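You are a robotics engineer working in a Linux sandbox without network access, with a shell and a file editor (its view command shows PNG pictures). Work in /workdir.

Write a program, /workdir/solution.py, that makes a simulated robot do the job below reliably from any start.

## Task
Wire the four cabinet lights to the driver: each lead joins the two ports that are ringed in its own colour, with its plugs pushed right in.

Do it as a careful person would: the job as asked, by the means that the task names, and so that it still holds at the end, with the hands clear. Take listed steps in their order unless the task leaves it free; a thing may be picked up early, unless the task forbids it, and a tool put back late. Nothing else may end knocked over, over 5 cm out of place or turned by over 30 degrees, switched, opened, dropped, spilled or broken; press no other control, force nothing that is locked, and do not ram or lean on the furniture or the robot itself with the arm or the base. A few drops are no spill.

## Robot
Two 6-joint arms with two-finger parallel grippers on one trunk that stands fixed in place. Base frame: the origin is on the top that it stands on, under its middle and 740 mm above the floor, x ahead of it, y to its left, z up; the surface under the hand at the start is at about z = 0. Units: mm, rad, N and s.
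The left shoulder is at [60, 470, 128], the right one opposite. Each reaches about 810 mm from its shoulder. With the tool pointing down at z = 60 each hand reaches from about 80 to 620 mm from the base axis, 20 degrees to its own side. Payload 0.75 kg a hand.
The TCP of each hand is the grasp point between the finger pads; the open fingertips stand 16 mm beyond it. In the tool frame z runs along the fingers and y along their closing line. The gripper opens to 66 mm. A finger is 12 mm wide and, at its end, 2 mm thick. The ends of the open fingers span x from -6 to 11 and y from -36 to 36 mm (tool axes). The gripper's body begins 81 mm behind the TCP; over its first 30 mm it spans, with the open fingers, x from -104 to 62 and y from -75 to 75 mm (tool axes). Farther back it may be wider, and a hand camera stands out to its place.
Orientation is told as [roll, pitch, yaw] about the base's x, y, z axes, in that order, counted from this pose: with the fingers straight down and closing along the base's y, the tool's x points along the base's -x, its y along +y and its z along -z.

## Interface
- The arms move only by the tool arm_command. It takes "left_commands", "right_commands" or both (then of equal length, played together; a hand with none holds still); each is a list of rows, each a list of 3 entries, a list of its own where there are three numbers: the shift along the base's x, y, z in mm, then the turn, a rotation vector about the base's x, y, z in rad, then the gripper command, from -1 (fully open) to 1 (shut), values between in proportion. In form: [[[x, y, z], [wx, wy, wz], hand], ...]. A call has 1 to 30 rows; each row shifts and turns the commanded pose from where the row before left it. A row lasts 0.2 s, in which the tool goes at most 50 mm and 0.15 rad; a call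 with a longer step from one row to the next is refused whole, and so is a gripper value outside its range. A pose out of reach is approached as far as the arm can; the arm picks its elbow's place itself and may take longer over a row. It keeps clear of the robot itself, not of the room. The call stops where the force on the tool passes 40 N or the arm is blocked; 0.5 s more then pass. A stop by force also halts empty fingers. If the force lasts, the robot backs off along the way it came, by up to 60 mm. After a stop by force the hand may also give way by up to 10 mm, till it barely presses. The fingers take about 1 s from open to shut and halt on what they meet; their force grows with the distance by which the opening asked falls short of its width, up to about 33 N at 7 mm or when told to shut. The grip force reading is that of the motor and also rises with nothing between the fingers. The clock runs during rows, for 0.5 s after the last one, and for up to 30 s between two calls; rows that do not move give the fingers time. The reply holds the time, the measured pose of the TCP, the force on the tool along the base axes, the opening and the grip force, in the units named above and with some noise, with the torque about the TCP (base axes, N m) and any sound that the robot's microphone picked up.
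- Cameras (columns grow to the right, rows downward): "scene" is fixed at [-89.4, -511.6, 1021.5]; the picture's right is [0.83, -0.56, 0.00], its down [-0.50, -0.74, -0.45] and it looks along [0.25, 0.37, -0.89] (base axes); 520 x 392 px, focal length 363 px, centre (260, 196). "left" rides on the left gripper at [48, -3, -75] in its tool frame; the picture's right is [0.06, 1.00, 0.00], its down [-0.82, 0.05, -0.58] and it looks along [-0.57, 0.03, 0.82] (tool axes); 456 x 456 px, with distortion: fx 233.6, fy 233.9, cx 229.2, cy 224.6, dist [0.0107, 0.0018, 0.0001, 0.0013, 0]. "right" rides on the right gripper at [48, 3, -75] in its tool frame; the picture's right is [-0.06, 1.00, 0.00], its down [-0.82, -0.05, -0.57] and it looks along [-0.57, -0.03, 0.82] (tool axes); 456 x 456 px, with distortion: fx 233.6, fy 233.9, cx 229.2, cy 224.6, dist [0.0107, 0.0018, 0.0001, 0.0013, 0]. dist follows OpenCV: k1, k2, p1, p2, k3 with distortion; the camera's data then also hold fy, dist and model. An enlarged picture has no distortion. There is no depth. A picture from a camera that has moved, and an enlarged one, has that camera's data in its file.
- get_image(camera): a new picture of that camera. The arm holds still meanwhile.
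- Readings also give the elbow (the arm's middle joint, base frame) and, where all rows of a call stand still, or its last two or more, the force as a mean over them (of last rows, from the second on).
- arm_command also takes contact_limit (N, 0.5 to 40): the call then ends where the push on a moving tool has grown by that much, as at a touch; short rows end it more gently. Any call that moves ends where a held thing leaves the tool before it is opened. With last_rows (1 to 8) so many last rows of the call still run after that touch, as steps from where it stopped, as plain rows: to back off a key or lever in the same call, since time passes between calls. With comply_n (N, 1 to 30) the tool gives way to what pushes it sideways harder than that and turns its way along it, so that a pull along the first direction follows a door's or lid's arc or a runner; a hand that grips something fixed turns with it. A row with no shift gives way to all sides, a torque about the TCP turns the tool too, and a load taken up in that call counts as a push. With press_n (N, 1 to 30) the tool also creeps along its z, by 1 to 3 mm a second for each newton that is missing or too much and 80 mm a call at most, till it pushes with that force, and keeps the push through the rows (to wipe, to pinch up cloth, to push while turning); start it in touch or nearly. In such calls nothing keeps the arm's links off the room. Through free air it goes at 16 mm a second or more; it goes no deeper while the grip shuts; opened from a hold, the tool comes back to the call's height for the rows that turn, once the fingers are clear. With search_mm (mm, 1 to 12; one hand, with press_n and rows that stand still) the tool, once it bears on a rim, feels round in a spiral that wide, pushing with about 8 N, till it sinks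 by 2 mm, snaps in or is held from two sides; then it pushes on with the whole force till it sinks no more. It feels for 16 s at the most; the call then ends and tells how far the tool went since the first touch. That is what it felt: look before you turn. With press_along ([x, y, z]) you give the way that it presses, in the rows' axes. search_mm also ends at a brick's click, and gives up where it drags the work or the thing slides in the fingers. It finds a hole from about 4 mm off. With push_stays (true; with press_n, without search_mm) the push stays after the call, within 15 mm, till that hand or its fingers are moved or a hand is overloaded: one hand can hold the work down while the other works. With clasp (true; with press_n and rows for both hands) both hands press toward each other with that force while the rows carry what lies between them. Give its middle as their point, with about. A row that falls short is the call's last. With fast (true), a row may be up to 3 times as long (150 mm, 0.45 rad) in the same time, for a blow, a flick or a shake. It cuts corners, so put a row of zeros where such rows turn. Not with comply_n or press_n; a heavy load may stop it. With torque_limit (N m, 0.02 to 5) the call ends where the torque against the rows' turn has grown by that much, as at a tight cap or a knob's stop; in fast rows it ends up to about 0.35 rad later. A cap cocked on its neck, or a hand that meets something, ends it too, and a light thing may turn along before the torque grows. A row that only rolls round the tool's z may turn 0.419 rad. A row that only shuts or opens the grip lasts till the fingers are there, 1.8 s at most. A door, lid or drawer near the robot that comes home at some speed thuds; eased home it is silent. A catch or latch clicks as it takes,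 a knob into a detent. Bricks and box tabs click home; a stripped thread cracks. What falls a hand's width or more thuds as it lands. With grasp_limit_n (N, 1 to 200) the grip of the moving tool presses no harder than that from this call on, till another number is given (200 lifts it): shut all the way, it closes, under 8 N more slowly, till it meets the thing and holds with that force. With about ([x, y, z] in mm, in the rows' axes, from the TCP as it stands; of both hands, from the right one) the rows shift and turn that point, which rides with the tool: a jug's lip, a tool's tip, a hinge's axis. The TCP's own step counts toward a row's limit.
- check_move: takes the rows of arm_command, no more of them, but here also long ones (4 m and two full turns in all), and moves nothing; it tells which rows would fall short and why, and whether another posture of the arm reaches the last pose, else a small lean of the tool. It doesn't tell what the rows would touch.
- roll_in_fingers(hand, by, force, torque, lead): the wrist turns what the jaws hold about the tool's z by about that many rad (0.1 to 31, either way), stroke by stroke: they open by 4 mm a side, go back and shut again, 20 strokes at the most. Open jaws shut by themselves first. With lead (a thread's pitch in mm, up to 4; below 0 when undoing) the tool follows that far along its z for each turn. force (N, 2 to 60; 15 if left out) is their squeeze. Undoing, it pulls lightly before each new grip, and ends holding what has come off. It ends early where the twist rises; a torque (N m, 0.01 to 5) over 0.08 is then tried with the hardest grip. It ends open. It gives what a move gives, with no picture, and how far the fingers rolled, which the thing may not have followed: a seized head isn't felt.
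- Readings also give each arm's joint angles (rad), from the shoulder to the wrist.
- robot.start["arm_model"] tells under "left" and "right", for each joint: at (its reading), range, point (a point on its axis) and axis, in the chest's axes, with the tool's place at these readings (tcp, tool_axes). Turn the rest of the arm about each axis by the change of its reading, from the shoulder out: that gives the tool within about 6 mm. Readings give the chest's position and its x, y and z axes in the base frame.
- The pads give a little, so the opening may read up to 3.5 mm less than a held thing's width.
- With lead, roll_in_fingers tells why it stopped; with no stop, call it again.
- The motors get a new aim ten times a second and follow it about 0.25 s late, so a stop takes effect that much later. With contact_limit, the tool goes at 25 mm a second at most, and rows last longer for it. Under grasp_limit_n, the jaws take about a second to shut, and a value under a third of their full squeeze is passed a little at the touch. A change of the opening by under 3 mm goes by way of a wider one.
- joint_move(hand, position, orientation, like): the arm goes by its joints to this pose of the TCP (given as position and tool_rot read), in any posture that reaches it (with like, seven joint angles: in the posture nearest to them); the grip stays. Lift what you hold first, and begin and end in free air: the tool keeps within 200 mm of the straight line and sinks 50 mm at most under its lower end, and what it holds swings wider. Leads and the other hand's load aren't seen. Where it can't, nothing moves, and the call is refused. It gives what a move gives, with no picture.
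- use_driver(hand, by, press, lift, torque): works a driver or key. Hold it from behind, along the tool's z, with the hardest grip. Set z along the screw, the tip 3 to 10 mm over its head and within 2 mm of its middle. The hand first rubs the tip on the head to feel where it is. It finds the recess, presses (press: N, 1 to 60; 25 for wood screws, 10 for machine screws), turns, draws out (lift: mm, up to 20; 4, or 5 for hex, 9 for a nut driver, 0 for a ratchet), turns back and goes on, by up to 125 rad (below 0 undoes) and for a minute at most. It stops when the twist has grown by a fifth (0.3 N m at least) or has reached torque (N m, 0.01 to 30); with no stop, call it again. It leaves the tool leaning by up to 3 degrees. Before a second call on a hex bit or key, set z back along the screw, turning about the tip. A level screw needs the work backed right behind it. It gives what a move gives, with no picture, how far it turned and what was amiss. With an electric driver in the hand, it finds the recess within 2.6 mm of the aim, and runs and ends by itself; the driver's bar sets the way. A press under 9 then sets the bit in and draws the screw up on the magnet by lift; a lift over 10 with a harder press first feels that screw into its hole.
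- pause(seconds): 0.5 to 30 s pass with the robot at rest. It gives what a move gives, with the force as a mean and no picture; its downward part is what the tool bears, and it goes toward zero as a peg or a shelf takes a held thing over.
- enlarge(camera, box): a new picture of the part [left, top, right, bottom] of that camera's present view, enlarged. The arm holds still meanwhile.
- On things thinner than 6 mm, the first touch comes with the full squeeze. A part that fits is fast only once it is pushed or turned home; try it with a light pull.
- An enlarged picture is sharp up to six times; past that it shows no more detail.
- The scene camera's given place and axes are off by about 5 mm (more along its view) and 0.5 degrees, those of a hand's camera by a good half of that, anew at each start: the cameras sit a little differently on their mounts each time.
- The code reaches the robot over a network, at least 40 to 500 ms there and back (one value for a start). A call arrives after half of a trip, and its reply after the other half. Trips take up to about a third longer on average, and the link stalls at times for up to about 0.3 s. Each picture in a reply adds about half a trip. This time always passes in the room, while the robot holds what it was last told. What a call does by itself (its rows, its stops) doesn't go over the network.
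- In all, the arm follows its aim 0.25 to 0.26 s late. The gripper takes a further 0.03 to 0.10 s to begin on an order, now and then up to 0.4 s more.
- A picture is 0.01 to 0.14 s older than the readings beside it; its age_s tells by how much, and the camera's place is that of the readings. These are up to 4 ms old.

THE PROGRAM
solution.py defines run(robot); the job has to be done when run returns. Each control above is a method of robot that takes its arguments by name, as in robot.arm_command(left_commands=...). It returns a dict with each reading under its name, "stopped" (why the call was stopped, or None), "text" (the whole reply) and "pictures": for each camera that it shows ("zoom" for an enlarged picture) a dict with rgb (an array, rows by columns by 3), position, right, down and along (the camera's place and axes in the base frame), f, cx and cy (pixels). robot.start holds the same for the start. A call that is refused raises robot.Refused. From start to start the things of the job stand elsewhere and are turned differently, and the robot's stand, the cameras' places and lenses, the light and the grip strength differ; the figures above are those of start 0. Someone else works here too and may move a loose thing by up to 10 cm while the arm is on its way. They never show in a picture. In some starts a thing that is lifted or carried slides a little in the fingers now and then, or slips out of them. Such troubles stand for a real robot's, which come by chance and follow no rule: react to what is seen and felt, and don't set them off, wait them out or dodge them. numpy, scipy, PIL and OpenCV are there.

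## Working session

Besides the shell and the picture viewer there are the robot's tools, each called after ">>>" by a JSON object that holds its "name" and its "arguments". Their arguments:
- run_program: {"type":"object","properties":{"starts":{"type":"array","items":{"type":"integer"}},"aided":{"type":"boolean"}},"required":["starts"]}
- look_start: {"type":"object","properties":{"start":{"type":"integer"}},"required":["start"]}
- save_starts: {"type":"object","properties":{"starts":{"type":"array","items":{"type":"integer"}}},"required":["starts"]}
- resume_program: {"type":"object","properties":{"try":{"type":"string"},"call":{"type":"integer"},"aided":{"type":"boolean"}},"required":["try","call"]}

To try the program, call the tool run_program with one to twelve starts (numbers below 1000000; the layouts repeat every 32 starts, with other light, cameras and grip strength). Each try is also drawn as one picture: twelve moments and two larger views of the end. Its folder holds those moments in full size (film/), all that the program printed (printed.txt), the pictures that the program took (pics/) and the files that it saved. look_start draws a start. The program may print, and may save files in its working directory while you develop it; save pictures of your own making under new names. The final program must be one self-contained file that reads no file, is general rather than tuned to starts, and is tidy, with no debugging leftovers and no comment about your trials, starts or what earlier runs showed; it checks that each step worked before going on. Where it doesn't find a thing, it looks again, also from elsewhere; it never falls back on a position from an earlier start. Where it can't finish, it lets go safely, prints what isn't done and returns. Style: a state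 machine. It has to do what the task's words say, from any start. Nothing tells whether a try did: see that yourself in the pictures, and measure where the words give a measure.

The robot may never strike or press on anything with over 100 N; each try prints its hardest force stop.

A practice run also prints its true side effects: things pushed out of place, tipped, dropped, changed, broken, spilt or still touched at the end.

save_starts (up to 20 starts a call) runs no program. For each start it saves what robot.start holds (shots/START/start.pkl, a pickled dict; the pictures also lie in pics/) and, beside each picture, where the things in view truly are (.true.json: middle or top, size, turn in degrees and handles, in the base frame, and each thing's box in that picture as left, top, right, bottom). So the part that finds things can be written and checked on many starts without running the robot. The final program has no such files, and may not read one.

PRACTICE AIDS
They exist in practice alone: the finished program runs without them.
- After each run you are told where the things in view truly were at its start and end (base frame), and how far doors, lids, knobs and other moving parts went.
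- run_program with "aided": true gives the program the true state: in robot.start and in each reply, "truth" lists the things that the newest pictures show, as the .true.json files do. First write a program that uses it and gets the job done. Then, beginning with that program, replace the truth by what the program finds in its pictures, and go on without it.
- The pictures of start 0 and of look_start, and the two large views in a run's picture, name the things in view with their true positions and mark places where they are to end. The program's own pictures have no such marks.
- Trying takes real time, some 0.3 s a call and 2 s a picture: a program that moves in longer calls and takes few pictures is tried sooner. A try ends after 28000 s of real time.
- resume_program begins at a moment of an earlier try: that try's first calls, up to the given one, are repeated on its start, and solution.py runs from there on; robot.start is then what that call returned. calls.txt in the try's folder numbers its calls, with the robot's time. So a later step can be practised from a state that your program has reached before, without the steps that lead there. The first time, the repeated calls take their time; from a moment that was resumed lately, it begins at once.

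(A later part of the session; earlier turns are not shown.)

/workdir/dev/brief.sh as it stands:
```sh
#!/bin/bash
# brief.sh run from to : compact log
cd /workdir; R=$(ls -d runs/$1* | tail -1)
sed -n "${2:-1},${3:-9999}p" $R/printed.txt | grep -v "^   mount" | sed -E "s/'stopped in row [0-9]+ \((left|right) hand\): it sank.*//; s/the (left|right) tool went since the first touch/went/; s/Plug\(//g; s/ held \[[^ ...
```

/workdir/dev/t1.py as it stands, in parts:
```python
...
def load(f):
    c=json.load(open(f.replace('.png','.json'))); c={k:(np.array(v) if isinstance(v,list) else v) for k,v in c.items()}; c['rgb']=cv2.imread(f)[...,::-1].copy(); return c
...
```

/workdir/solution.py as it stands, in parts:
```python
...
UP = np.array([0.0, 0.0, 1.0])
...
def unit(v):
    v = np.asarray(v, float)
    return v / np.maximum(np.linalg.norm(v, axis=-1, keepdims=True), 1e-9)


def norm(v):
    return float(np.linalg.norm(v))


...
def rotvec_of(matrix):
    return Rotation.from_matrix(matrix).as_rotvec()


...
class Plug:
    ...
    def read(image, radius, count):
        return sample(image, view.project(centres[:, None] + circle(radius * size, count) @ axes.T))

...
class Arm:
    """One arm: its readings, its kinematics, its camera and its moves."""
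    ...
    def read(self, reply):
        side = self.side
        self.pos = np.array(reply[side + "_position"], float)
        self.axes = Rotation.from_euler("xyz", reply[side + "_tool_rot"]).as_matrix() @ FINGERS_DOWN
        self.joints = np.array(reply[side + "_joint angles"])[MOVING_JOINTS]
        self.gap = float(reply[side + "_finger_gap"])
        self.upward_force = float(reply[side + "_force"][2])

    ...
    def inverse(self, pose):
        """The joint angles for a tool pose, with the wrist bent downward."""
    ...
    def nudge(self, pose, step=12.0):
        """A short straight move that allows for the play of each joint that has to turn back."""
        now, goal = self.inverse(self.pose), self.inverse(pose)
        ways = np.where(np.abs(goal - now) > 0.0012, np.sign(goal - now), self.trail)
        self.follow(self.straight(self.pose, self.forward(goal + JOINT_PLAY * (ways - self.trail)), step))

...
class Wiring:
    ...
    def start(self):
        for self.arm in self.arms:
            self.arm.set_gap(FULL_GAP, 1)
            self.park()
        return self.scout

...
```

```bash
cd /workdir; for s in 0 1 2 3 4 5; do echo "# $s"; awk '/^== push/{f=1; print; next} /^== /{f=0} f&&/^      [lr] t/{print}' runs/020_start$s/printed.txt | sed -E "s/'stopped in row [0-9]+ \((left|right) hand\): //; s/the (left|right) tool went since the first touch/went/; s/ +/ /g" | cut -c1-200 | awk '/^== push/{h=$3" "$6" "$7; next} {print h " " $0}' | sed -E 's/ n6 \[[^]]*\]//' | cut -c1-170; done | head -70
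```

```text
# 0
t84 red 1  l t92 F [-0.3 1.5 0.7] gap 11.5 q5 0.54 ['went: [0.0, -3.5, -2.7]', it sank and bears again, or is held from two sides; the commanded pose is now th']
t84 red 1  l t97 F [-6.2 11.8 23.4] gap 11.3 q5 0.58 ['heard: snap']
t155 red 4  l t159 F [-1.9 0.8 1.5] gap 11.5 q5 1.58 ['went: [-0.1, 0.0, -4.9]', 'heard: snap', it sank and bears again, or is held from two sides; the commanded pose is 
t248 yellow 5  l t254 F [ 0. 0.2 -0.5] gap 11.5 q5 1.83 ['went: [0.3, -0.3, -4.1]', 'heard: snap', it sank and bears again, or is held from two sides; the commanded pose 
t340 yellow 0  l t347 F [1.3 1.8 3.9] gap 11.5 q5 0.85 ['went: [0.2, 0.2, -5.8]', 'heard: snap', it sank and bears again, or is held from two sides; the commanded pose is
t436 blue 2  r t446 F [-1.7 -1.5 -1.1] gap 11.3 q5 0.48 ['went: [-0.3, 0.5, -7.8]', 'heard: snap', it sank and bears again, or is held from two sides; the commanded pose 
t523 blue 7  r t530 F [-0.9 0.2 -0.3] gap 11.5 q5 0.78 ['went: [-0.2, 0.2, -4.9]', 'heard: snap', it sank and bears again, or is held from two sides; the commanded pose i
t609 green 6  r t613 F [-1.6 -0.5 0.4] gap 11.3 q5 1.12 ['went: [0.2, 0.1, -5.8]', 'heard: snap', it sank and bears again, or is held from two sides; the commanded pose i
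t729 green 3  r t747 F [ 0.3 -2.3 9.6] gap 11.5 q5 0.99 ['went: [0.2, -3.6, -5.8]']
t729 green 3  r t752 F [ 1.7 -10.7 24.7] gap 11.7 q5 1.02 
# 1
t95 red 1  l t103 F [-2.1 1.6 -0.8] gap 11.6 q5 0.68 ['went: [-0.2, 0.7, -7.1]', 'heard: snap', it sank and bears again, or is held from two sides; the commanded pose is 
t194 red 4  l t200 F [ 1.5 0.5 -0.6] gap 11.6 q5 1.10 ['went: [-1.0, -5.7, -8.6]', it sank and bears again, or is held from two sides; the commanded pose is now th']
t194 red 4  l t205 F [-4.3 2.5 26.2] gap 11.6 q5 1.10 
t296 yellow 5  l t301 F [-1.8 1.2 -0.1] gap 11.2 q5 1.30 ['went: [0.0, 0.1, -5.6]', 'heard: snap', it sank and bears again, or is held from two sides; the commanded pose 
t369 yellow 0  l t375 F [ 0. -1.2 1.4] gap 11.6 q5 0.98 ['went: [0.0, -0.3, -4.8]', 'heard: snap', it sank and bears again, or is held from two sides; the commanded pose 
t461 blue 2  r t468 F [-1.4 -0.4 2.7] gap 11.6 q5 0.60 ['went: [-0.1, 0.2, -6.0]', 'heard: snap', it sank and bears again, or is held from two sides; the commanded pose i
t727 blue 7  r t745 F [-1.3 -1.8 0.2] gap 11.6 q5 1.47 ['went: [-3.7, 4.5, -6.3]', it sank and bears again, or is held from two sides; the commanded pose is now t']
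t727 blue 7  r t750 F [-6.3 -4.2 26.6] gap 11.6 q5 1.46 
t831 blue 7  r t836 F [-0.9 -0.4 0.2] gap 11.6 q5 0.87 ['went: [0.0, -0.2, -5.5]', 'heard: snap', it sank and bears again, or is held from two sides; the commanded pose i
t916 green 6  r t935 F [-12.3 -12.1 11.1] gap 11.6 q5 1.58 ['went: [0.0, -0.3, -0.9]']
t975 green 6  r t994 F [ 5. 10.6 5.9] gap 11.6 q5 0.35 ['went: [-1.6, 3.3, -6.6]']
t975 green 6  r t999 F [ -4.3 -12. 26.8] gap 11.6 q5 0.33 
t1153 green 6  r t1158 F [-2.1 -1.9 0.2] gap 11.6 q5 1.86 ['went: [0.2, 0.2, -5.5]', 'heard: snap', it sank and bears again, or is held from two sides; the commanded pose
# 2
t78 red 1  l t82 F [1.1 1.9 4.7] gap 11.2 q5 0.48 ['went: [0.0, -0.5, -5.9]', 'heard: snap', it sank and bears again, or is held from two sides; the commanded pose is now
t154 red 4  l t160 F [ 0.3 -0.3 -0.6] gap 11.5 q5 1.12 ['went: [0.2, 0.3, -5.2]', 'heard: snap', it sank and bears again, or is held from two sides; the commanded pose is
t225 yellow 5  l t230 F [ 3.1 -2.3 -0.2] gap 11.2 q5 1.49 ['went: [0.0, -0.3, -5.2]', 'heard: snap', it sank and bears again, or is held from two sides; the commanded pos
t327 yellow 0  l t332 F [0.6 1.5 0.3] gap 11.5 q5 1.04 ['went: [-0.3, -0.1, -4.9]', 'heard: snap', it sank and bears again, or is held from two sides; the commanded pose 
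t397 blue 2  r t407 F [-1.2 -0.2 -2.8] gap 11.5 q5 0.48 ['went: [0.4, 5.6, -3.6]', it sank and bears again, or is held from two sides; the commanded pose is now t']
t397 blue 2  r t412 F [-8.4 -9.5 22.7] gap 11.8 q5 0.52 
t546 blue 7  r t552 F [-1.3 0.3 -0.3] gap 11.5 q5 1.38 ['went: [0.1, 0.0, -4.7]', 'heard: snap', it sank and bears again, or is held from two sides; the commanded pose is
t635 green 6  r t642 F [0.3 1.4 1.4] gap 11.5 q5 0.46 ['went: [0.0, 0.4, -7.0]', 'heard: snap', it sank and bears again, or is held from two sides; the commanded pose is 
t700 green 3  r t704 F [ 1.5 -1. -0.8] gap 11.5 q5 0.73 ['went: [0.0, 0.1, -5.0]', 'heard: snap', it sank and bears again, or is held from two sides; the commanded pose i
# 3
t78 red 1  l t85 F [ 0.9 -0.3 -2.3] gap 11.5 q5 0.63 ['went: [-0.2, 1.9, -7.1]', 'heard: snap', it sank and bears again, or is held from two sides; the commanded pose is 
t149 red 4  l t156 F [ 1.8 -0.9 -0.6] gap 11.3 q5 1.44 ['went: [-0.1, 0.2, -5.0]', 'heard: snap', it sank and bears again, or is held from two sides; the commanded pose i
t231 yellow 5  l t238 F [-1.2 -0.6 -0.5] gap 11.3 q5 1.83 ['went: [-0.2, 0.0, -4.6]', 'heard: snap', it sank and bears again, or is held from two sides; the commanded pos
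t330 yellow 0  l t339 F [-1. 0. 1.3] gap 11.5 q5 0.94 ['went: [0.1, -0.3, -5.7]', 'heard: snap', it sank and bears again, or is held from two sides; the commanded pose is
t417 blue 2  r t422 F [0.5 0.7 2.7] gap 11.5 q5 0.27 ['went: [-0.1, 1.0, -7.1]', 'heard: snap', it sank and bears again, or is held from two sides; the commanded pose is 
t484 blue 7  r t490 F [ 0.4 0.7 -0.9] gap 11.5 q5 1.06 ['went: [0.0, -0.1, -4.9]', 'heard: snap', it sank and bears again, or is held from two sides; the commanded pose i
t580 green 6  r t599 F [ 2.1 4.4 12.7] gap 11.3 q5 1.47 ['went: [3.3, -2.8, -0.3]']
t640 green 6  r t645 F [5.2 5.2 0.9] gap 11.3 q5 1.78 ['went: [-0.2, -0.1, -3.9]', 'heard: snap', it sank and bears again, or is held from two sides; the commanded pose i
t844 green 3  r t847 F [ 0.9 -1.3 0. ] gap 11.5 q5 1.24 ['went: [-0.2, -0.1, -5.8]', 'heard: snap', it sank and bears again, or is held from two sides; the commanded pose
# 4
t83 red 1  l t95 F [ 0.9 -1. -1.9] gap 11.5 q5 0.67 ['went: [-0.4, -0.9, -6.7]', 'heard: snap', it sank and bears again, or is held from two sides; the commanded pose is 
t192 red 4  l t196 F [-2. 0.9 0.8] gap 11.7 q5 1.49 ['went: [-0.1, -0.1, -5.2]', 'heard: snap', it sank and bears again, or is held from two sides; the commanded pose is 
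t265 yellow 5  l t270 F [-0.5 0.4 -1. ] gap 11.7 q5 1.77 ['went: [0.1, 0.2, -5.7]', 'heard: snap', it sank and bears again, or is held from two sides; the commanded pose 
t358 yellow 0  l t365 F [-0.6 -1.2 1.3] gap 11.5 q5 0.85 ['went: [0.0, -0.2, -5.0]', 'heard: snap', it sank and bears again, or is held from two sides; the commanded pose
t445 blue 2  r t464 F [2.8 7.6 7.6] gap 11.7 q5 0.58 ['went: [-1.2, -0.3, -4.4]']
t445 blue 2  r t468 F [ -6.7 -14.4 26.6] gap 11.7 q5 0.59 
t573 blue 7  r t578 F [ 0. -0.6 -1.1] gap 11.7 q5 1.01 ['went: [0.1, 0.1, -4.8]', 'heard: snap', it sank and bears again, or is held from two sides; the commanded pose is
t694 green 6  r t699 F [1. 2.1 1.3] gap 11.4 q5 1.78 ['went: [0.0, 0.3, -6.0]', 'heard: snap', it sank and bears again, or is held from two sides; the commanded pose is n
t760 green 3  r t767 F [ 1.3 -0.8 1.3] gap 11.7 q5 0.89 ['went: [0.0, 0.1, -4.8]', 'heard: snap', it sank and bears again, or is held from two sides; the commanded pose i
# 5
t65 red 1  l t68 F [1.3 1.8 3.8] gap 11.7 q5 0.51 ['went: [0.0, -0.9, -5.1]', 'heard: snap', it sank and bears again, or is held from two sides; the commanded pose is now
t116 red 4  l t120 F [-1.6 0.2 -0.6] gap 11.7 q5 1.50 ['went: [-0.2, 0.1, -5.2]', 'heard: snap', it sank and bears again, or is held from two sides; the commanded pose is
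t176 yellow 5  l t180 F [ 0.9 -0.6 1.1] gap 11.7 q5 1.73 ['went: [0.1, -0.1, -5.5]', 'heard: snap', it sank and bears again, or is held from two sides; the commanded pose
t234 yellow 0  l t238 F [-0.5 0.4 3.3] gap 11.7 q5 0.90 ['went: [0.4, -0.3, -4.6]', 'heard: snap', it sank and bears again, or is held from two sides; the commanded pose 
t307 blue 2  r t325 F [-2.1 -3.7 1.3] gap 11.7 q5 0.55 ['went: [0.0, -2.5, -8.0]', 'heard: snap', it sank and bears again, or is held from two sides; the commanded pose i
t384 blue 7  r t388 F [-2. -1.7 1.5] gap 11.7 q5 1.10 ['went: [-0.1, 0.1, -4.8]', 'heard: snap', it sank and bears again, or is held from two sides; the commanded pose is
t459 green 6  r t470 F [3.7 2.4 1.5] gap 11.3 q5 1.49 ['went: [-3.5, 1.1, -10.3]', 'heard: snap', it sank and bears again, or is held from two sides; the commanded pose i
t547 green 3  r t553 F [-0.9 -1.4 1.5] gap 11.7 q5 0.66 ['went: [0.7, 0.9, -7.0]', 'heard: snap', it sank and bears again, or is held from two sides; the commanded pose i
```

```bash
cd /workdir; sed -n 165,215p runs/020_start2/printed.txt | cut -c1-230; sed -n 296,306p runs/020_start2/calls.txt; cat dev/e6.py | head -30
```

```text
   again Plug([ 367.8 -441.3    4. ] brg 102 dip 1 q0.96) tool [ 371.1 -464.9   35.1]
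   again Plug([ 368.3 -440.7    4.8] brg 102 dip 1 q1.00) tool [ 372.9 -462.    13.9]
   grip held [11.5 -0.1 19.8] ang 39.7 ahead 5.4 q0.88 True
== carry t375 pic100 right blue 2
   grip held [11.6 -0.2 19.8] ang 40.9 ahead 5.4 q0.92 True
== align t387 pic101 right blue 2
    port [289.1 -43.6  38.4] q1.00 off along 8.1 across 9.1 h 38.0 az -90 held [11.3 -0.3 20.3] ang 40.9 ahead 5.6 q0.74
    port [286.1 -41.2  39.8] q0.81 off along 3.6 across 0.6 h 18.4 az -90 held [11.5  0.1 19.8] ang 40.9 ahead 5.4 q0.90
    port [285.6 -40.7  40.4] q0.70 off along 1.0 across -1.0 h 4.4 az -90 held [11.3  0.1 20.3] ang 40.8 ahead 5.6 q0.97
== insert t393 pic104 right blue 2
    port [285.4 -40.5  40.5] q0.63 off along -0.1 across -0.2 h -1.9 az -90 held [11.7  0.1 19.4] ang 41.0 ahead 5.3 q0.94
    port [285.6 -40.4  40.3] q0.52 off along -0.4 across 0.2 h -3.2 az -90 held [11.5 -0.2 19.6] ang 41.1 ahead 5.3 q0.90
== push t397 pic106 right blue 2
      r t407 n6 [286.1 -40.4  64. ] F [-1.2 -0.2 -2.8] gap 11.5 q5 0.48 ['the right tool went since the first touch: [0.4, 5.6, -3.6]', 'stopped in row 6 (right hand): it sank and bears again, or is held from two sides; the comman
    port [285.8 -40.4  40.4] q0.61 off along -11.8 across 0.6 h -6.7 az -90 held [ 8.2 -0.4 22.9] ang 41.0 ahead 5.0 q0.70
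      r t412 n6 [284.9 -44.   63.1] F [-8.4 -9.5 22.7] gap 11.8 q5 0.52 
    SEATED blue off along -10.3 across 0.3 h -7.3
== release t412 pic107 right blue 2
    height_in_port 4.1
== regrip t417 pic108 right blue 2
    height_in_port 4.2
    height_in_port 4.3
    height_in_port 4.1
    height_in_port 4.1
      r t429 n6 [285.2 -41.3  62.4] F [ -9.9 -12.8  23.1] gap 11.8 q5 0.53 
    SEATED blue off along -11.1 across 1.7 h -8.7
== release t429 pic112 right blue 2
    height_in_port 5.1
== regrip t434 pic113 right blue 2
    height_in_port 5.3
    height_in_port 4.9
    height_in_port 5.0
    height_in_port 5.1
      r t446 n6 [285.  -41.9  60.2] F [ -7.8 -14.3  22.2] gap 11.5 q5 0.51 
    SEATED blue off along -10.2 across 1.8 h -10.9
== release t446 pic117 right blue 2
    height_in_port 2.8
== regrip t450 pic118 right blue 2
    height_in_port 2.9
    height_in_port 2.8
    height_in_port 2.8
    height_in_port 2.8
      r t462 n6 [285.  -42.8  62.2] F [ -8.7 -16.8  23.7] gap 11.5 q5 0.52 
    SEATED blue off along -9.1 across 1.8 h -9.1
== release t462 pic122 right blue 2
    height_in_port 2.5
== regrip t466 pic123 right blue 2
    height_in_port 2.7
    height_in_port 2.3
    height_in_port 2.4
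    height_in_port 2.5
296 390.4 s arm_command
297 391.4 s arm_command
298 391.6 s enlarge
299 393.2 s arm_command
300 393.4 s enlarge
301 395.2 s arm_command
302 395.3 s enlarge
303 397.1 s arm_command
304 397.3 s enlarge
305 406.9 s arm_command
306 407.1 s enlarge

def _trials(w):
    arm = w.arm; rng = np.random.default_rng(int(abs(w.port.centre[0]) * 10))
    def off():
        d = arm.in_base(w.held).tip - w.port.centre; h = d @ w.port.normal
        return np.r_[((d - h * w.port.normal) @ rot_z(w.azimuth))[:2], h]
    def pose(o, h):
        p, a = plugging_pose(w.held, w.port, w.azimuth, h); return p + rot_z(w.azimuth) @ np.r_[o, 0], a
    def steer(o, h, within, n=4):
        for _ in range(n):
            arm.nudge(pose(o, h), 6.0); e = off()
            if norm(e[:2] - o) < within and abs(e[2] - h) < 1.5: break
    for trial in range(9):
        mode = ('drag', 'search7', 'search10')[trial % 3]
        o = np.array([-2.3, 0.0]) + (np.array([4.0, 0]) if mode == 'drag' else 3.5 * heading(rng.uniform(0, 6.28))[:2])
        steer(o, 8, 1.5); w.sight_port(10, 36); steer(o, 2, 0.7); w.sounds.clear()
        print('TRIAL', mode, o, 'at', off())
        if mode == 'drag':
            for k in range(8):
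                arm.nudge(pose(o - [1.5 * max(k - 1, 0), 0], -3.5), 3.0); e = off(); print('     step', e)
                if e[2] < -2.8: break
            arm.press(-w.port.normal, 14, search_mm=4)
        else:
            arm.nudge(pose(o, -2), 3.0); print('     landed', off())
            arm.press(-w.port.normal, 14, search_mm=int(mode[6:]))
        print('RESULT', mode, w.sounds, off())
        for k in range(4):
            arm.shift(UP * 10, 4.0)
            if off()[2] > 4: break
        w.sight_port(12, 36)
```

```bash
cd /workdir; cat > dev/x1.py <<'EOF'
import numpy as np, re
from scipy.spatial.transform import Rotation
np.set_printoptions(precision=1, suppress=True)
SIDE = "@SIDE@"; MODE = "@MODE@"
def run(robot):
    s = robot.start
    p0 = np.array(s[SIDE + "_position"]); R0 = Rotation.from_euler("xyz", s[SIDE + "_tool_rot"]).as_matrix() @ np.diag([-1., 1, -1])
    hand = -R0[:, 2] * [1, 1, 0]; hand /= np.linalg.norm(hand); across = np.cross([0, 0, 1], hand)
    F = np.stack([hand, across, [0, 0, 1]], 1)
    def show(tag, r):
        R = Rotation.from_euler("xyz", r[SIDE + "_tool_rot"]).as_matrix() @ np.diag([-1., 1, -1])
        extra = [l[:150] for l in r['text'].split('\n') if not l.startswith(('left_', 'right_', 'clock', 'chest')) and 'stops so far' not in l]
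        print(tag, 't%.1f' % r['clock'], (np.array(r[SIDE + "_position"]) - p0) @ F, 'F', np.array(r[SIDE + '_force']) @ F, 'rot', np.degrees(Rotation.from_matrix(R @ R0.T).as_rotvec()) @ F, extra)
        return 'snap' in r['text']
    def cmd(rows, **o):
        return robot.arm_command(**{SIDE + "_commands": [[(F @ np.array(r, float)).tolist(), [0, 0, 0], 1.0] for r in rows]}, **o)
    print('start F', np.array(s[SIDE + '_force']) @ F)
    still = [[0, 0, 0]] * 6
    if MODE == 'plain':
        if show('plain', cmd(still, press_n=14, press_along=[0, 0, -1])): return
        if show('comply', cmd(still * 2, press_n=14, press_along=[0, 0, -1], comply_n=2)): return
        if show('wiggle', cmd([[1, 0, 0]] * 5 + [[0, 0, 0]] * 4, press_n=14, press_along=[0, 0, -1])): return
    if MODE == 'comply':
        if show('comply', cmd(still * 2, press_n=14, press_along=[0, 0, -1], comply_n=2)): return
    if MODE == 'tilt':
        if show('tilt', cmd(still * 2, press_n=14, press_along=(F @ [0.35, 0, -0.94]).tolist())): return
    if MODE == 'steps':
        for k in range(8):
            if show('step', cmd([[0, 0, -2], [0, 0, 0]])): return
EOF
sed -e 's/@SIDE@/right/; s/@MODE@/plain/' dev/x1.py > solution.py
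```

```text
(no output)
```

>>> {"name": "resume_program", "arguments": {"try": "020_start2", "call": 304}}

```text
start 2: the program ran to its end; ended at 405 s after 3 calls; force stops 0; side effects: wi blue lead b is still touched; picture: runs/021_start2/film.png
truly, at the start (base frame, mm): red light lead middle [443.0, 388.0, 3.0]; red barrel plug middle [490.0, 296.0, 7.0], turned -84.0 degrees; red barrel plug middle [523.0, 323.0, 7.0], turned -129.0 degrees; yellow light lead middle [337.0, 556.0, 3.0]; yellow barrel plug middle [328.0, 453.0, 7.0], turned 176.0 degrees; green light lead middle [468.0, -541.0, 3.0]; green barrel plug middle [447.0, -441.0, 7.0], turned -170.0 degrees; green barrel plug middle [489.0, -441.0, 7.0], turned -27.0 degrees; blue light lead middle [370.0, -556.0, 3.0]; blue barrel plug middle [334.0, -460.0, 7.0], turned -33.0 degrees; blue barrel plug middle [375.0, -453.0, 7.0], turned -6.0 degrees; cabinet light panel middle [340.0, -5.0, 21.0], turned -78.0 degrees
truly, at the end (base frame, mm): red light lead middle [352.0, 49.0, 83.0]; red barrel plug middle [328.0, 146.0, 47.0], turned -139.0 degrees; red barrel plug middle [282.0, 8.0, 54.0], turned -90.0 degrees; yellow light lead middle [294.0, 46.0, 71.0]; yellow barrel plug middle [349.0, 48.0, 47.0], turned -143.0 degrees; yellow barrel plug middle [272.0, 58.0, 54.0], turned 142.0 degrees; green light lead middle [468.0, -541.0, 3.0]; green barrel plug middle [447.0, -440.0, 7.0], turned -167.0 degrees; green barrel plug middle [489.0, -441.0, 7.0], turned -27.0 degrees; blue light lead middle [342.0, -94.0, 43.0]; blue barrel plug middle [293.0, -35.0, 58.0], turned -99.0 degrees; cabinet light panel middle [340.0, -5.0, 21.0], turned -78.0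 degrees; folded green work t-shirt middle [241.0, 767.0, 29.0], turned -89.0 degrees; folded green work t-shirt middle [248.0, 771.0, 9.0], turned -91.0 degrees
start F [10.9 -7.   4.4]
plain t399.3 [-5.6  0.2 -3.4] F [ 9.6 -3.6 14.7] rot [0.5 1.6 0.4] ["right joints allow a turn about the tool's z of: [5.061, -1.047]"]
comply t402.4 [-5.8  0.1 -3.5] F [ 6.8 -3.3 15. ] rot [0.6 2.  0.2] ["right joints allow a turn about the tool's z of: [5.061, -1.047]"]
wiggle t404.9 [-5.5 -0.2 -3.5] F [ 0.3 -1.3 15.8] rot [1.1 2.6 0.5] ["right joints allow a turn about the tool's z of: [5.061, -0.873]"]
```

```bash
cd /workdir; python3 - <<'EOF'
s=open('dev/x1.py').read()
s+='''
    if MODE == 'servo':
        r = s
        for k in range(1, 14):
            now = (np.array(r[SIDE + "_position"]) - p0) @ F
            r = cmd([[-now[0], -now[1], -1.5], [0, 0, 0]])
            if show('servo', r): return
'''
open('dev/x1.py','w').write(s)
EOF
sed -e 's/@SIDE@/right/; s/@MODE@/servo/' dev/x1.py > solution.py
```

```text
(no output)
```

>>> {"name": "resume_program", "arguments": {"try": "020_start2", "call": 304}}

```text
start 2: the program ran to its end; ended at 412 s after 13 calls; force stops 0; side effects: wi blue lead b is still touched; picture: runs/022_start2/film.png
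truly, at the start (base frame, mm): red light lead middle [443.0, 388.0, 3.0]; red barrel plug middle [490.0, 296.0, 7.0], turned -84.0 degrees; red barrel plug middle [523.0, 323.0, 7.0], turned -129.0 degrees; yellow light lead middle [337.0, 556.0, 3.0]; yellow barrel plug middle [328.0, 453.0, 7.0], turned 176.0 degrees; green light lead middle [468.0, -541.0, 3.0]; green barrel plug middle [447.0, -441.0, 7.0], turned -170.0 degrees; green barrel plug middle [489.0, -441.0, 7.0], turned -27.0 degrees; blue light lead middle [370.0, -556.0, 3.0]; blue barrel plug middle [334.0, -460.0, 7.0], turned -33.0 degrees; blue barrel plug middle [375.0, -453.0, 7.0], turned -6.0 degrees; cabinet light panel middle [340.0, -5.0, 21.0], turned -78.0 degrees
truly, at the end (base frame, mm): red light lead middle [352.0, 49.0, 83.0]; red barrel plug middle [328.0, 146.0, 47.0], turned -139.0 degrees; red barrel plug middle [282.0, 8.0, 54.0], turned -90.0 degrees; yellow light lead middle [294.0, 46.0, 71.0]; yellow barrel plug middle [349.0, 48.0, 47.0], turned -143.0 degrees; green light lead middle [468.0, -541.0, 3.0]; green barrel plug middle [447.0, -440.0, 7.0], turned -167.0 degrees; green barrel plug middle [489.0, -441.0, 7.0], turned -27.0 degrees; blue light lead middle [341.0, -97.0, 44.0]; blue barrel plug middle [292.0, -40.0, 56.0], turned -95.0 degrees; cabinet light panel middle [340.0, -5.0, 21.0], turned -78.0 degrees; folded green work t-shirt middle [241.0, 767.0, 29.0], turned -89.0 degrees; folded green work t-shirt middle [248.0, 771.0, 9.0], turned -91.0 degrees
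start F [11.3 -7.7  5.4]
servo t398.5 [-0.5  0.1 -0.1] F [ 9.  -4.   7.6] rot [-0.   0.1 -0.1] ["right joints allow a turn about the tool's z of: [4.887, -1.047]"]
servo t399.6 [-1.5 -0.2 -0.1] F [ 5.2 -1.6  7.5] rot [0.2 0.4 0.1] ["right joints allow a turn about the tool's z of: [4.887, -1.047]"]
servo t400.6 [-1.9 -0.3 -0.2] F [ 4.  -1.9  9.5] rot [0.1 0.5 0.1] ["right joints allow a turn about the tool's z of: [5.061, -1.047]"]
servo t401.8 [-1.8 -0.4 -0.6] F [-1.1  0.5  7.5] rot [0.5 0.8 0.2] ["right joints allow a turn about the tool's z of: [5.061, -1.047]"]
servo t402.8 [-1.6 -0.5 -0.6] F [-1.9  0.3  7. ] rot [0.5 0.9 0.1] ["right joints allow a turn about the tool's z of: [5.061, -1.047]"]
servo t403.9 [-1.5 -0.6 -0.7] F [-3.9  0.2  7.3] rot [0.5 1.2 0.3] ["right joints allow a turn about the tool's z of: [5.061, -1.047]"]
servo t405.0 [-1.3 -0.7 -0.7] F [-7.1  1.   6.8] rot [0.6 1.4 0.4] ["right joints allow a turn about the tool's z of: [5.061, -1.047]"]
servo t406.1 [-1.1 -0.7 -0.8] F [-7.8  0.2  8.2] rot [0.5 1.7 0.6] ["right joints allow a turn about the tool's z of: [5.061, -1.047]"]
servo t407.1 [-1.  -0.6 -1.2] F [-6.8  0.4  9. ] rot [0.8 1.9 0.9] ["right joints allow a turn about the tool's z of: [5.061, -1.047]"]
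servo t408.2 [-0.8 -0.5 -2.1] F [-5.7  0.1 10.2] rot [0.7 2.1 1.1] ["right joints allow a turn about the tool's z of: [5.061, -0.873]"]
servo t409.3 [-0.7 -0.6 -2.3] F [-6.6 -0.5  9.2] rot [0.7 2.3 1.2] ["right joints allow a turn about the tool's z of: [5.061, -0.873]"]
servo t410.4 [-0.7 -0.7 -2.7] F [-5.7 -0.7 11.5] rot [0.7 2.4 1.3] ["right joints allow a turn about the tool's z of: [5.061, -0.873]"]
servo t411.5 [-0.5 -0.5 -4.9] F [-7.5  0.5 10.5] rot [0.7 2.4 1.3] ["right joints allow a turn about the tool's z of: [5.061, -0.873]"]
```

```bash
cd /workdir; for s in 0 1 2 3 4 5; do awk -v s=$s '/^    port/{p=$0} /^== push/{h=s" "$3" "$6" "$7; f=1; next} f&&/^      [lr] t/{f=0; match($0,/touch: \[[^]]*\]/); w=substr($0,RSTART+7,RLENGTH-7); sn=($0~/snap/)?"snap":"----"; match($0,/t[0-9]+/); t=substr($0,RSTART,RLENGTH); match($0,/q5 [0-9.]+/); q=substr($0,RSTART,RLENGTH); sub(/.*off along/,"",p); sub(/held \[[^]]*\]/,"",p); print h,t,sn,w,q,p}' runs/020_start$s/printed.txt; done | sed 's/ across / /; s/ ahead / /' | cut -c1-130
```

```text
0 t84 red 1 t92 ---- [0.0, -3.5, -2.7] q5 0.54  -1.5 -0.2 h -3.0 az 90  ang 37.4 4.7 q0.77
0 t155 red 4 t159 snap [-0.1, 0.0, -4.9] q5 1.58  -1.1 0.3 h -3.9 az 40  ang 26.5 6.5 q0.90
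0 t248 yellow 5 t254 snap [0.3, -0.3, -4.1] q5 1.83  -0.0 0.1 h -4.8 az 10  ang 24.3 3.7 q0.93
0 t340 yellow 0 t347 snap [0.2, 0.2, -5.8] q5 0.85  -0.4 0.2 h -2.8 az 140  ang 27.6 5.2 q0.85
0 t436 blue 2 t446 snap [-0.3, 0.5, -7.8] q5 0.48  -1.4 -0.0 h -3.3 az -80  ang 41.4 5.3 q0.81
0 t523 blue 7 t530 snap [-0.2, 0.2, -4.9] q5 0.78  -1.2 -0.1 h -4.3 az -80  ang 34.8 5.4 q0.75
0 t609 green 6 t613 snap [0.2, 0.1, -5.8] q5 1.12  -1.9 0.6 h -2.6 az -50  ang 40.6 6.3 q0.81
0 t729 green 3 t747 ---- [0.2, -3.6, -5.8] q5 0.99  -5.7 -1.2 h 0.3 az -140  ang 20.2 3.0 q0.71
1 t95 red 1 t103 snap [-0.2, 0.7, -7.1] q5 0.68  -1.2 0.0 h -3.1 az 70  ang 39.9 5.5 q0.88
1 t194 red 4 t200 ---- [-1.0, -5.7, -8.6] q5 1.10  1.7 1.2 h -4.7 az 70  ang 22.5 7.4 q0.75
1 t296 yellow 5 t301 snap [0.0, 0.1, -5.6] q5 1.30  -0.4 -0.5 h -3.2 az 40  ang 36.7 5.8 q0.97
1 t369 yellow 0 t375 snap [0.0, -0.3, -4.8] q5 0.98  -0.4 -0.0 h -2.7 az 160  ang 38.3 5.7 q0.64
1 t461 blue 2 t468 snap [-0.1, 0.2, -6.0] q5 0.60  -1.8 0.1 h -2.7 az -80  ang 41.2 5.9 q0.90
1 t727 blue 7 t745 ---- [-3.7, 4.5, -6.3] q5 1.47  -2.0 0.2 h -2.9 az -50  ang 19.6 3.8 q0.96
1 t831 blue 7 t836 snap [0.0, -0.2, -5.5] q5 0.87  -1.8 0.3 h -2.7 az -80  ang 42.9 5.5 q0.95
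1 t916 green 6 t935 ---- [0.0, -0.3, -0.9] q5 1.58  -0.3 -2.4 h -2.7 az -30  ang 43.5 6.5 q0.65
1 t975 green 6 t994 ---- [-1.6, 3.3, -6.6] q5 0.35  -2.0 -2.2 h -1.4 az -140  ang 43.4 4.1 q0.75
1 t1153 green 6 t1158 snap [0.2, 0.2, -5.5] q5 1.86  -0.9 -0.5 h -2.5 az -10  ang 39.4 4.8 q0.85
2 t78 red 1 t82 snap [0.0, -0.5, -5.9] q5 0.48  -1.8 -0.1 h -2.9 az 90  ang 38.6 5.2 q0.88
2 t154 red 4 t160 snap [0.2, 0.3, -5.2] q5 1.12  -0.9 -0.1 h -3.1 az 70  ang 32.4 5.8 q0.95
2 t225 yellow 5 t230 snap [0.0, -0.3, -5.2] q5 1.49  -1.0 -0.2 h -2.7 az 40  ang 38.9 3.8 q0.69
2 t327 yellow 0 t332 snap [-0.3, -0.1, -4.9] q5 1.04  -1.7 -0.2 h -5.1 az 170  ang 28.2 6.1 q0.67
2 t397 blue 2 t407 ---- [0.4, 5.6, -3.6] q5 0.48  -0.4 0.2 h -3.2 az -90  ang 41.1 5.3 q0.90
2 t546 blue 7 t552 snap [0.1, 0.0, -4.7] q5 1.38  -2.9 0.3 h -3.9 az -50  ang 40.0 7.0 q0.85
2 t635 green 6 t642 snap [0.0, 0.4, -7.0] q5 0.46  -1.0 0.2 h -2.6 az -100  ang 39.8 6.1 q0.75
2 t700 green 3 t704 snap [0.0, 0.1, -5.0] q5 0.73  -1.3 -0.3 h -2.7 az -150  ang 31.5 5.4 q0.60
3 t78 red 1 t85 snap [-0.2, 1.9, -7.1] q5 0.63  -0.5 0.1 h -3.2 az 90  ang 38.2 3.9 q0.84
3 t149 red 4 t156 snap [-0.1, 0.2, -5.0] q5 1.44  -1.0 0.2 h -2.5 az 60  ang 25.6 6.9 q0.88
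3 t231 yellow 5 t238 snap [-0.2, 0.0, -4.6] q5 1.83  0.7 0.2 h -2.7 az 20  ang 33.2 6.4 q0.88
3 t330 yellow 0 t339 snap [0.1, -0.3, -5.7] q5 0.94  -1.1 0.0 h -3.0 az 160  ang 29.6 5.1 q0.86
3 t417 blue 2 t422 snap [-0.1, 1.0, -7.1] q5 0.27  -1.6 0.0 h -2.7 az -90  ang 40.8 7.2 q0.80
3 t484 blue 7 t490 snap [0.0, -0.1, -4.9] q5 1.06  -3.9 0.2 h -3.9 az -70  ang 25.4 5.2 q0.79
3 t580 green 6 t599 ---- [3.3, -2.8, -0.3] q5 1.47  0.7 0.4 h -2.5 az -30  ang 41.4 6.1 q0.67
3 t640 green 6 t645 snap [-0.2, -0.1, -3.9] q5 1.78  -0.3 0.1 h -4.1 az -10  ang 39.7 4.4 q0.74
3 t844 green 3 t847 snap [-0.2, -0.1, -5.8] q5 1.24  -1.5 -0.1 h -3.1 az -170  ang 29.1 6.8 q0.84
4 t83 red 1 t95 snap [-0.4, -0.9, -6.7] q5 0.67  -1.3 0.0 h -3.5 az 80  ang 39.7 5.2 q0.88
4 t192 red 4 t196 snap [-0.1, -0.1, -5.2] q5 1.49  -1.4 0.3 h -3.3 az 50  ang 28.4 5.3 q0.88
4 t265 yellow 5 t270 snap [0.1, 0.2, -5.7] q5 1.77  -0.7 0.1 h -3.5 az 20  ang 38.1 5.0 q0.91
4 t358 yellow 0 t365 snap [0.0, -0.2, -5.0] q5 0.85  -1.0 -0.1 h -2.5 az 150  ang 28.7 5.2 q0.75
4 t445 blue 2 t464 ---- [-1.2, -0.3, -4.4] q5 0.58  -1.2 0.2 h -3.2 az -80  ang 40.8 4.1 q0.71
4 t573 blue 7 t578 snap [0.1, 0.1, -4.8] q5 1.01  -3.2 0.2 h -3.2 az -70  ang 36.9 5.1 q0.94
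4 t694 green 6 t699 snap [0.0, 0.3, -6.0] q5 1.78  -0.4 0.5 h -2.6 az -10  ang 42.7 5.8 q0.74
4 t760 green 3 t767 snap [0.0, 0.1, -4.8] q5 0.89  -1.1 0.1 h -3.8 az -150  ang 28.7 5.0 q0.67
5 t65 red 1 t68 snap [0.0, -0.9, -5.1] q5 0.51  -1.3 -0.0 h -2.6 az 90  ang 37.3 5.4 q0.88
5 t116 red 4 t120 snap [-0.2, 0.1, -5.2] q5 1.50  -0.4 -0.0 h -2.7 az 50  ang 24.9 4.8 q0.84
5 t176 yellow 5 t180 snap [0.1, -0.1, -5.5] q5 1.73  0.0 0.1 h -2.5 az 20  ang 35.0 5.7 q0.86
5 t234 yellow 0 t238 snap [0.4, -0.3, -4.6] q5 0.90  -1.0 -0.1 h -2.9 az 150  ang 28.7 4.9 q0.65
5 t307 blue 2 t325 snap [0.0, -2.5, -8.0] q5 0.55  -1.2 0.5 h -3.0 az -80  ang 41.1 5.5 q0.60
5 t384 blue 7 t388 snap [-0.1, 0.1, -4.8] q5 1.10  -4.5 0.4 h -4.4 az -70  ang 25.4 5.9 q0.85
5 t459 green 6 t470 snap [-3.5, 1.1, -10.3] q5 1.49  -0.5 1.5 h -1.9 az -30  ang 40.4 7.1 q0.83
5 t547 green 3 t553 snap [0.7, 0.9, -7.0] q5 0.66  -0.7 -0.2 h -3.4 az -140  ang 35.2 5.9 q0.86
```

```bash
cd /workdir; ls shots | head -3; python3 - <<'EOF'
import pickle, numpy as np
s=pickle.load(open('shots/2/start.pkl','rb'))
m={k:{'range':np.array(v['range']).tolist(),'point':np.array(v['point']).tolist()} for k,v in s['arm_model'].items() if k in('left','right')}
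open('dev/x2.py','w').write('''
MODEL = %r
class Shim:
    def __init__(self, robot):
        self.r = robot; self.start = dict(robot.start, arm_model=MODEL); self.start["chest position"] = np.array(%r)
        self.start["pictures"] = robot.get_image(camera="right")["pictures"]
    def __getattr__(self, n): return getattr(self.r, n)
def run(robot):
    sounds = []; arm = Arm(Shim(robot), "right", sounds); arm.grip = 1.0
    pos, axes = arm.pose
    hand = unit(-axes[:, 2] * [1, 1, 0]); F = np.stack([hand, np.cross(UP, hand), UP], 1)
    now, low = arm.inverse(arm.pose), arm.inverse((pos - UP * 3, axes)); arm.trail = np.sign(low - now)
    for k in range(14):
        arm.nudge((np.r_[pos[:2], arm.pos[2] - 3], axes), 4.0)
        print((arm.pos - pos) @ F, arm.upward_force, np.degrees(rotvec_of(arm.axes @ axes.T)) @ F, arm.trail, sounds)
        if sounds or arm.upward_force > 24: break
''' % (m, np.array(s['chest position']).tolist()))
EOF
cat src/p0* src/p1* src/p2* > solution.py; echo "np.set_printoptions(precision=1, suppress=True)" >> solution.py; cat dev/x2.py >> solution.py
```

```text
0
1
10
```

>>> {"name": "resume_program", "arguments": {"try": "020_start2", "call": 304}}

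```text
start 2: the program ran to its end; ended at 405 s after 9 calls; force stops 0; side effects: wi blue lead b is still touched; picture: runs/023_start2/film.png
truly, at the start (base frame, mm): red light lead middle [443.0, 388.0, 3.0]; red barrel plug middle [490.0, 296.0, 7.0], turned -84.0 degrees; red barrel plug middle [523.0, 323.0, 7.0], turned -129.0 degrees; yellow light lead middle [337.0, 556.0, 3.0]; yellow barrel plug middle [328.0, 453.0, 7.0], turned 176.0 degrees; green light lead middle [468.0, -541.0, 3.0]; green barrel plug middle [447.0, -441.0, 7.0], turned -170.0 degrees; green barrel plug middle [489.0, -441.0, 7.0], turned -27.0 degrees; blue light lead middle [370.0, -556.0, 3.0]; blue barrel plug middle [334.0, -460.0, 7.0], turned -33.0 degrees; blue barrel plug middle [375.0, -453.0, 7.0], turned -6.0 degrees; cabinet light panel middle [340.0, -5.0, 21.0], turned -78.0 degrees
truly, at the end (base frame, mm): red light lead middle [352.0, 49.0, 83.0]; red barrel plug middle [328.0, 146.0, 47.0], turned -139.0 degrees; red barrel plug middle [282.0, 8.0, 54.0], turned -90.0 degrees; yellow light lead middle [294.0, 46.0, 71.0]; yellow barrel plug middle [349.0, 48.0, 47.0], turned -143.0 degrees; green light lead middle [468.0, -541.0, 3.0]; green barrel plug middle [447.0, -440.0, 7.0], turned -167.0 degrees; green barrel plug middle [489.0, -441.0, 7.0], turned -27.0 degrees; blue light lead middle [342.0, -98.0, 43.0]; blue barrel plug middle [292.0, -40.0, 55.0], turned -97.0 degrees; cabinet light panel middle [340.0, -5.0, 21.0], turned -78.0 degrees; folded green work t-shirt middle [241.0, 767.0, 29.0], turned -89.0 degrees; folded green work t-shirt middle [248.0, 771.0, 9.0], turned -91.0 degrees
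[-1.  -0.2 -0.1] 7.8 [-0.   0.2 -0.1] [-0.  1.  1.  1. -1. -1.] []
[-1.7 -0.  -1.4] 8.3 [0.1 0.5 0.2] [-1.  1.  1.  1. -1. -1.] []
[-2.6 -0.4 -1.7] 8.2 [0.5 0.6 0.2] [-1.  1.  1. -1. -1.  1.] []
[-2.5 -0.2 -1.7] 7.1 [-0.   0.5 -0.1] [-1.  1.  1. -1.  1.  1.] []
[-2.4 -0.2 -1.8] 9.9 [-0.2  0.5 -0.1] [-1.  1.  1. -1. -1.  1.] []
[-1.8 -0.1 -2.8] 9.1 [0.2 0.1 0.1] [-1.  1.  1. -1. -1. -1.] []
[-1.4 -0.2 -4.6] 10.9 [0.4 0.1 0.3] [-1.  1.  1.  1.  1. -1.] []
[-1.1 -0.2 -6.6] 7.4 [ 0.1  0.2 -0.1] [-1.  1.  1.  1.  1. -1.] ['snap']
```

```bash
cd /workdir; grep -n "Setback\|== lay_down" runs/020_start*/printed.txt | cut -c6-120; W=150 dev/brief.sh 020_start1 178 235
```

```text
020_start0/printed.txt:124:== lay_down t293 pic77 left yellow 0
020_start1/printed.txt:189:== lay_down t517 pic118 right blue 7
020_start1/printed.txt:192:Setback: the blue plug isn't where it was
020_start1/printed.txt:210:== lay_down t578 pic130 right blue 7
020_start1/printed.txt:213:Setback: the blue plug isn't where it was
020_start1/printed.txt:230:== lay_down t634 pic141 right blue 7
020_start1/printed.txt:233:Setback: the blue plug isn't where it was
020_start1/printed.txt:328:Setback: the green plug didn't find its hole
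020_start1/printed.txt:365:== lay_down t1054 pic222 right green 6
020_start1/printed.txt:371:Setback: a move of the right arm ended early
020_start1/printed.txt:420:Setback: a move of the right arm ended early
020_start1/printed.txt:458:Setback: the blue plug isn't where it was
020_start2/printed.txt:127:== lay_down t270 pic76 left yellow 0
020_start3/printed.txt:123:== lay_down t280 pic74 left yellow 0
020_start3/printed.txt:244:Setback: the green plug didn't find its hole
020_start3/printed.txt:283:Setback: the green port is out of reach
020_start3/printed.txt:287:Setback: the green port is out of reach
020_start3/printed.txt:301:Setback: a move of the right arm ended early
020_start3/printed.txt:303:== lay_down t726 pic178 right green 3
020_start3/printed.txt:320:Setback: a move of the right arm ended early
020_start3/printed.txt:333:Setback: a move of the right arm ended early
020_start4/printed.txt:57:== lay_down t139 pic38 left red 4
020_start4/printed.txt:124:== lay_down t308 pic76 left yellow 0
020_start4/printed.txt:195:== lay_down t512 pic117 right blue 7
020_start4/printed.txt:242:Setback: something keeps the hand from the green port
020_start5/printed.txt:236:Setback: no grip on the green plug is within reach
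== approach t485 pic110 right blue 7
 again [146 -111 6] brg -111 dip 28 q0.96) tool [163 -87 104]
 angle 0
== grasp t497 pic111 right blue 7
 again [150 -113 7] brg -112 dip 32 q1.00) tool [150 -102 45]
 again [151 -114 8] brg -112 dip 26 q0.83) tool [150 -103 27]
 again [151 -114 8] brg -112 dip 26 q0.85) tool [150 -108 23]
 again [151 -115 9] brg -113 dip 25 q0.85) tool [150 -105 22]
 again [151 -114 9] brg -112 dip 24 q0.85) tool [150 -105 22]
 again [152 -114 9] brg -114 dip 25 q0.85) tool [152 -105 22]
 grip ang -0 ahead 6 q0.73 False
== lay_down t517 pic118 right blue 7
 angle 30
== grasp t536 pic118 right blue 7
Setback: the blue plug isn't where it was
== recover t536 pic120 right blue 7
== survey t540 pic120 right blue 7
 panel (array([248.5, 0 , 5]), -84, 'yrbgrygb')
== choose t547 pic121 right blue 7
== find t547 pic121 right blue 7
 spot blue [[125 -149 3] brg -112 dip 4 q0.92)]
== approach t554 pic123 right blue 7
 again [119 -156 6] brg -113 dip -0 q1.00) tool [133 -139 90]
 angle 0
== grasp t564 pic124 right blue 7
 again [121 -158 9] brg -113 dip 0 q0.74) tool [124 -139 39]
 again [122 -158 9] brg -113 dip -3 q0.96) tool [127 -146 21]
 again [123 -157 7] brg -113 dip -1 q0.96) tool [129 -146 19]
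 again [122 -157 8] brg -113 dip -3 q0.90) tool [130 -143 18]
 again [122 -157 8] brg -113 dip -3 q0.96) tool [128 -143 18]
 grip ang -0 ahead 6 q0.85 False
== lay_down t578 pic130 right blue 7
 angle 30
== grasp t595 pic130 right blue 7
Setback: the blue plug isn't where it was
== recover t595 pic132 right blue 7
== survey t599 pic132 right blue 7
 panel (array([248.3, -0.3, 5]), -84, 'yrbgrygb')
== choose t606 pic133 right blue 7
== find t606 pic133 right blue 7
 spot blue [[100 -172 2] brg -116 dip 5 q1.00)]
== approach t611 pic135 right blue 7
 again [107 -172 4] brg -117 dip 3 q0.94) tool [106 -156 91]
 angle 12
== grasp t622 pic136 right blue 7
 again [108 -172 7] brg -117 dip 2 q1.00) tool [115 -156 39]
 again [108 -172 9] brg -117 dip -6 q0.88) tool [115 -156 18]
 again [108 -172 8] brg -117 dip 0 q0.81) tool [116 -155 17]
 again [108 -172 8] brg -117 dip -1 q0.68) tool [116 -157 17]
 grip ang 13 ahead 5 q0.88 False
== lay_down t634 pic141 right blue 7
 angle 30
== grasp t654 pic141 right blue 7
Setback: the blue plug isn't where it was
== recover t654 pic143 right blue 7
== survey t658 pic143 right blue 7
```

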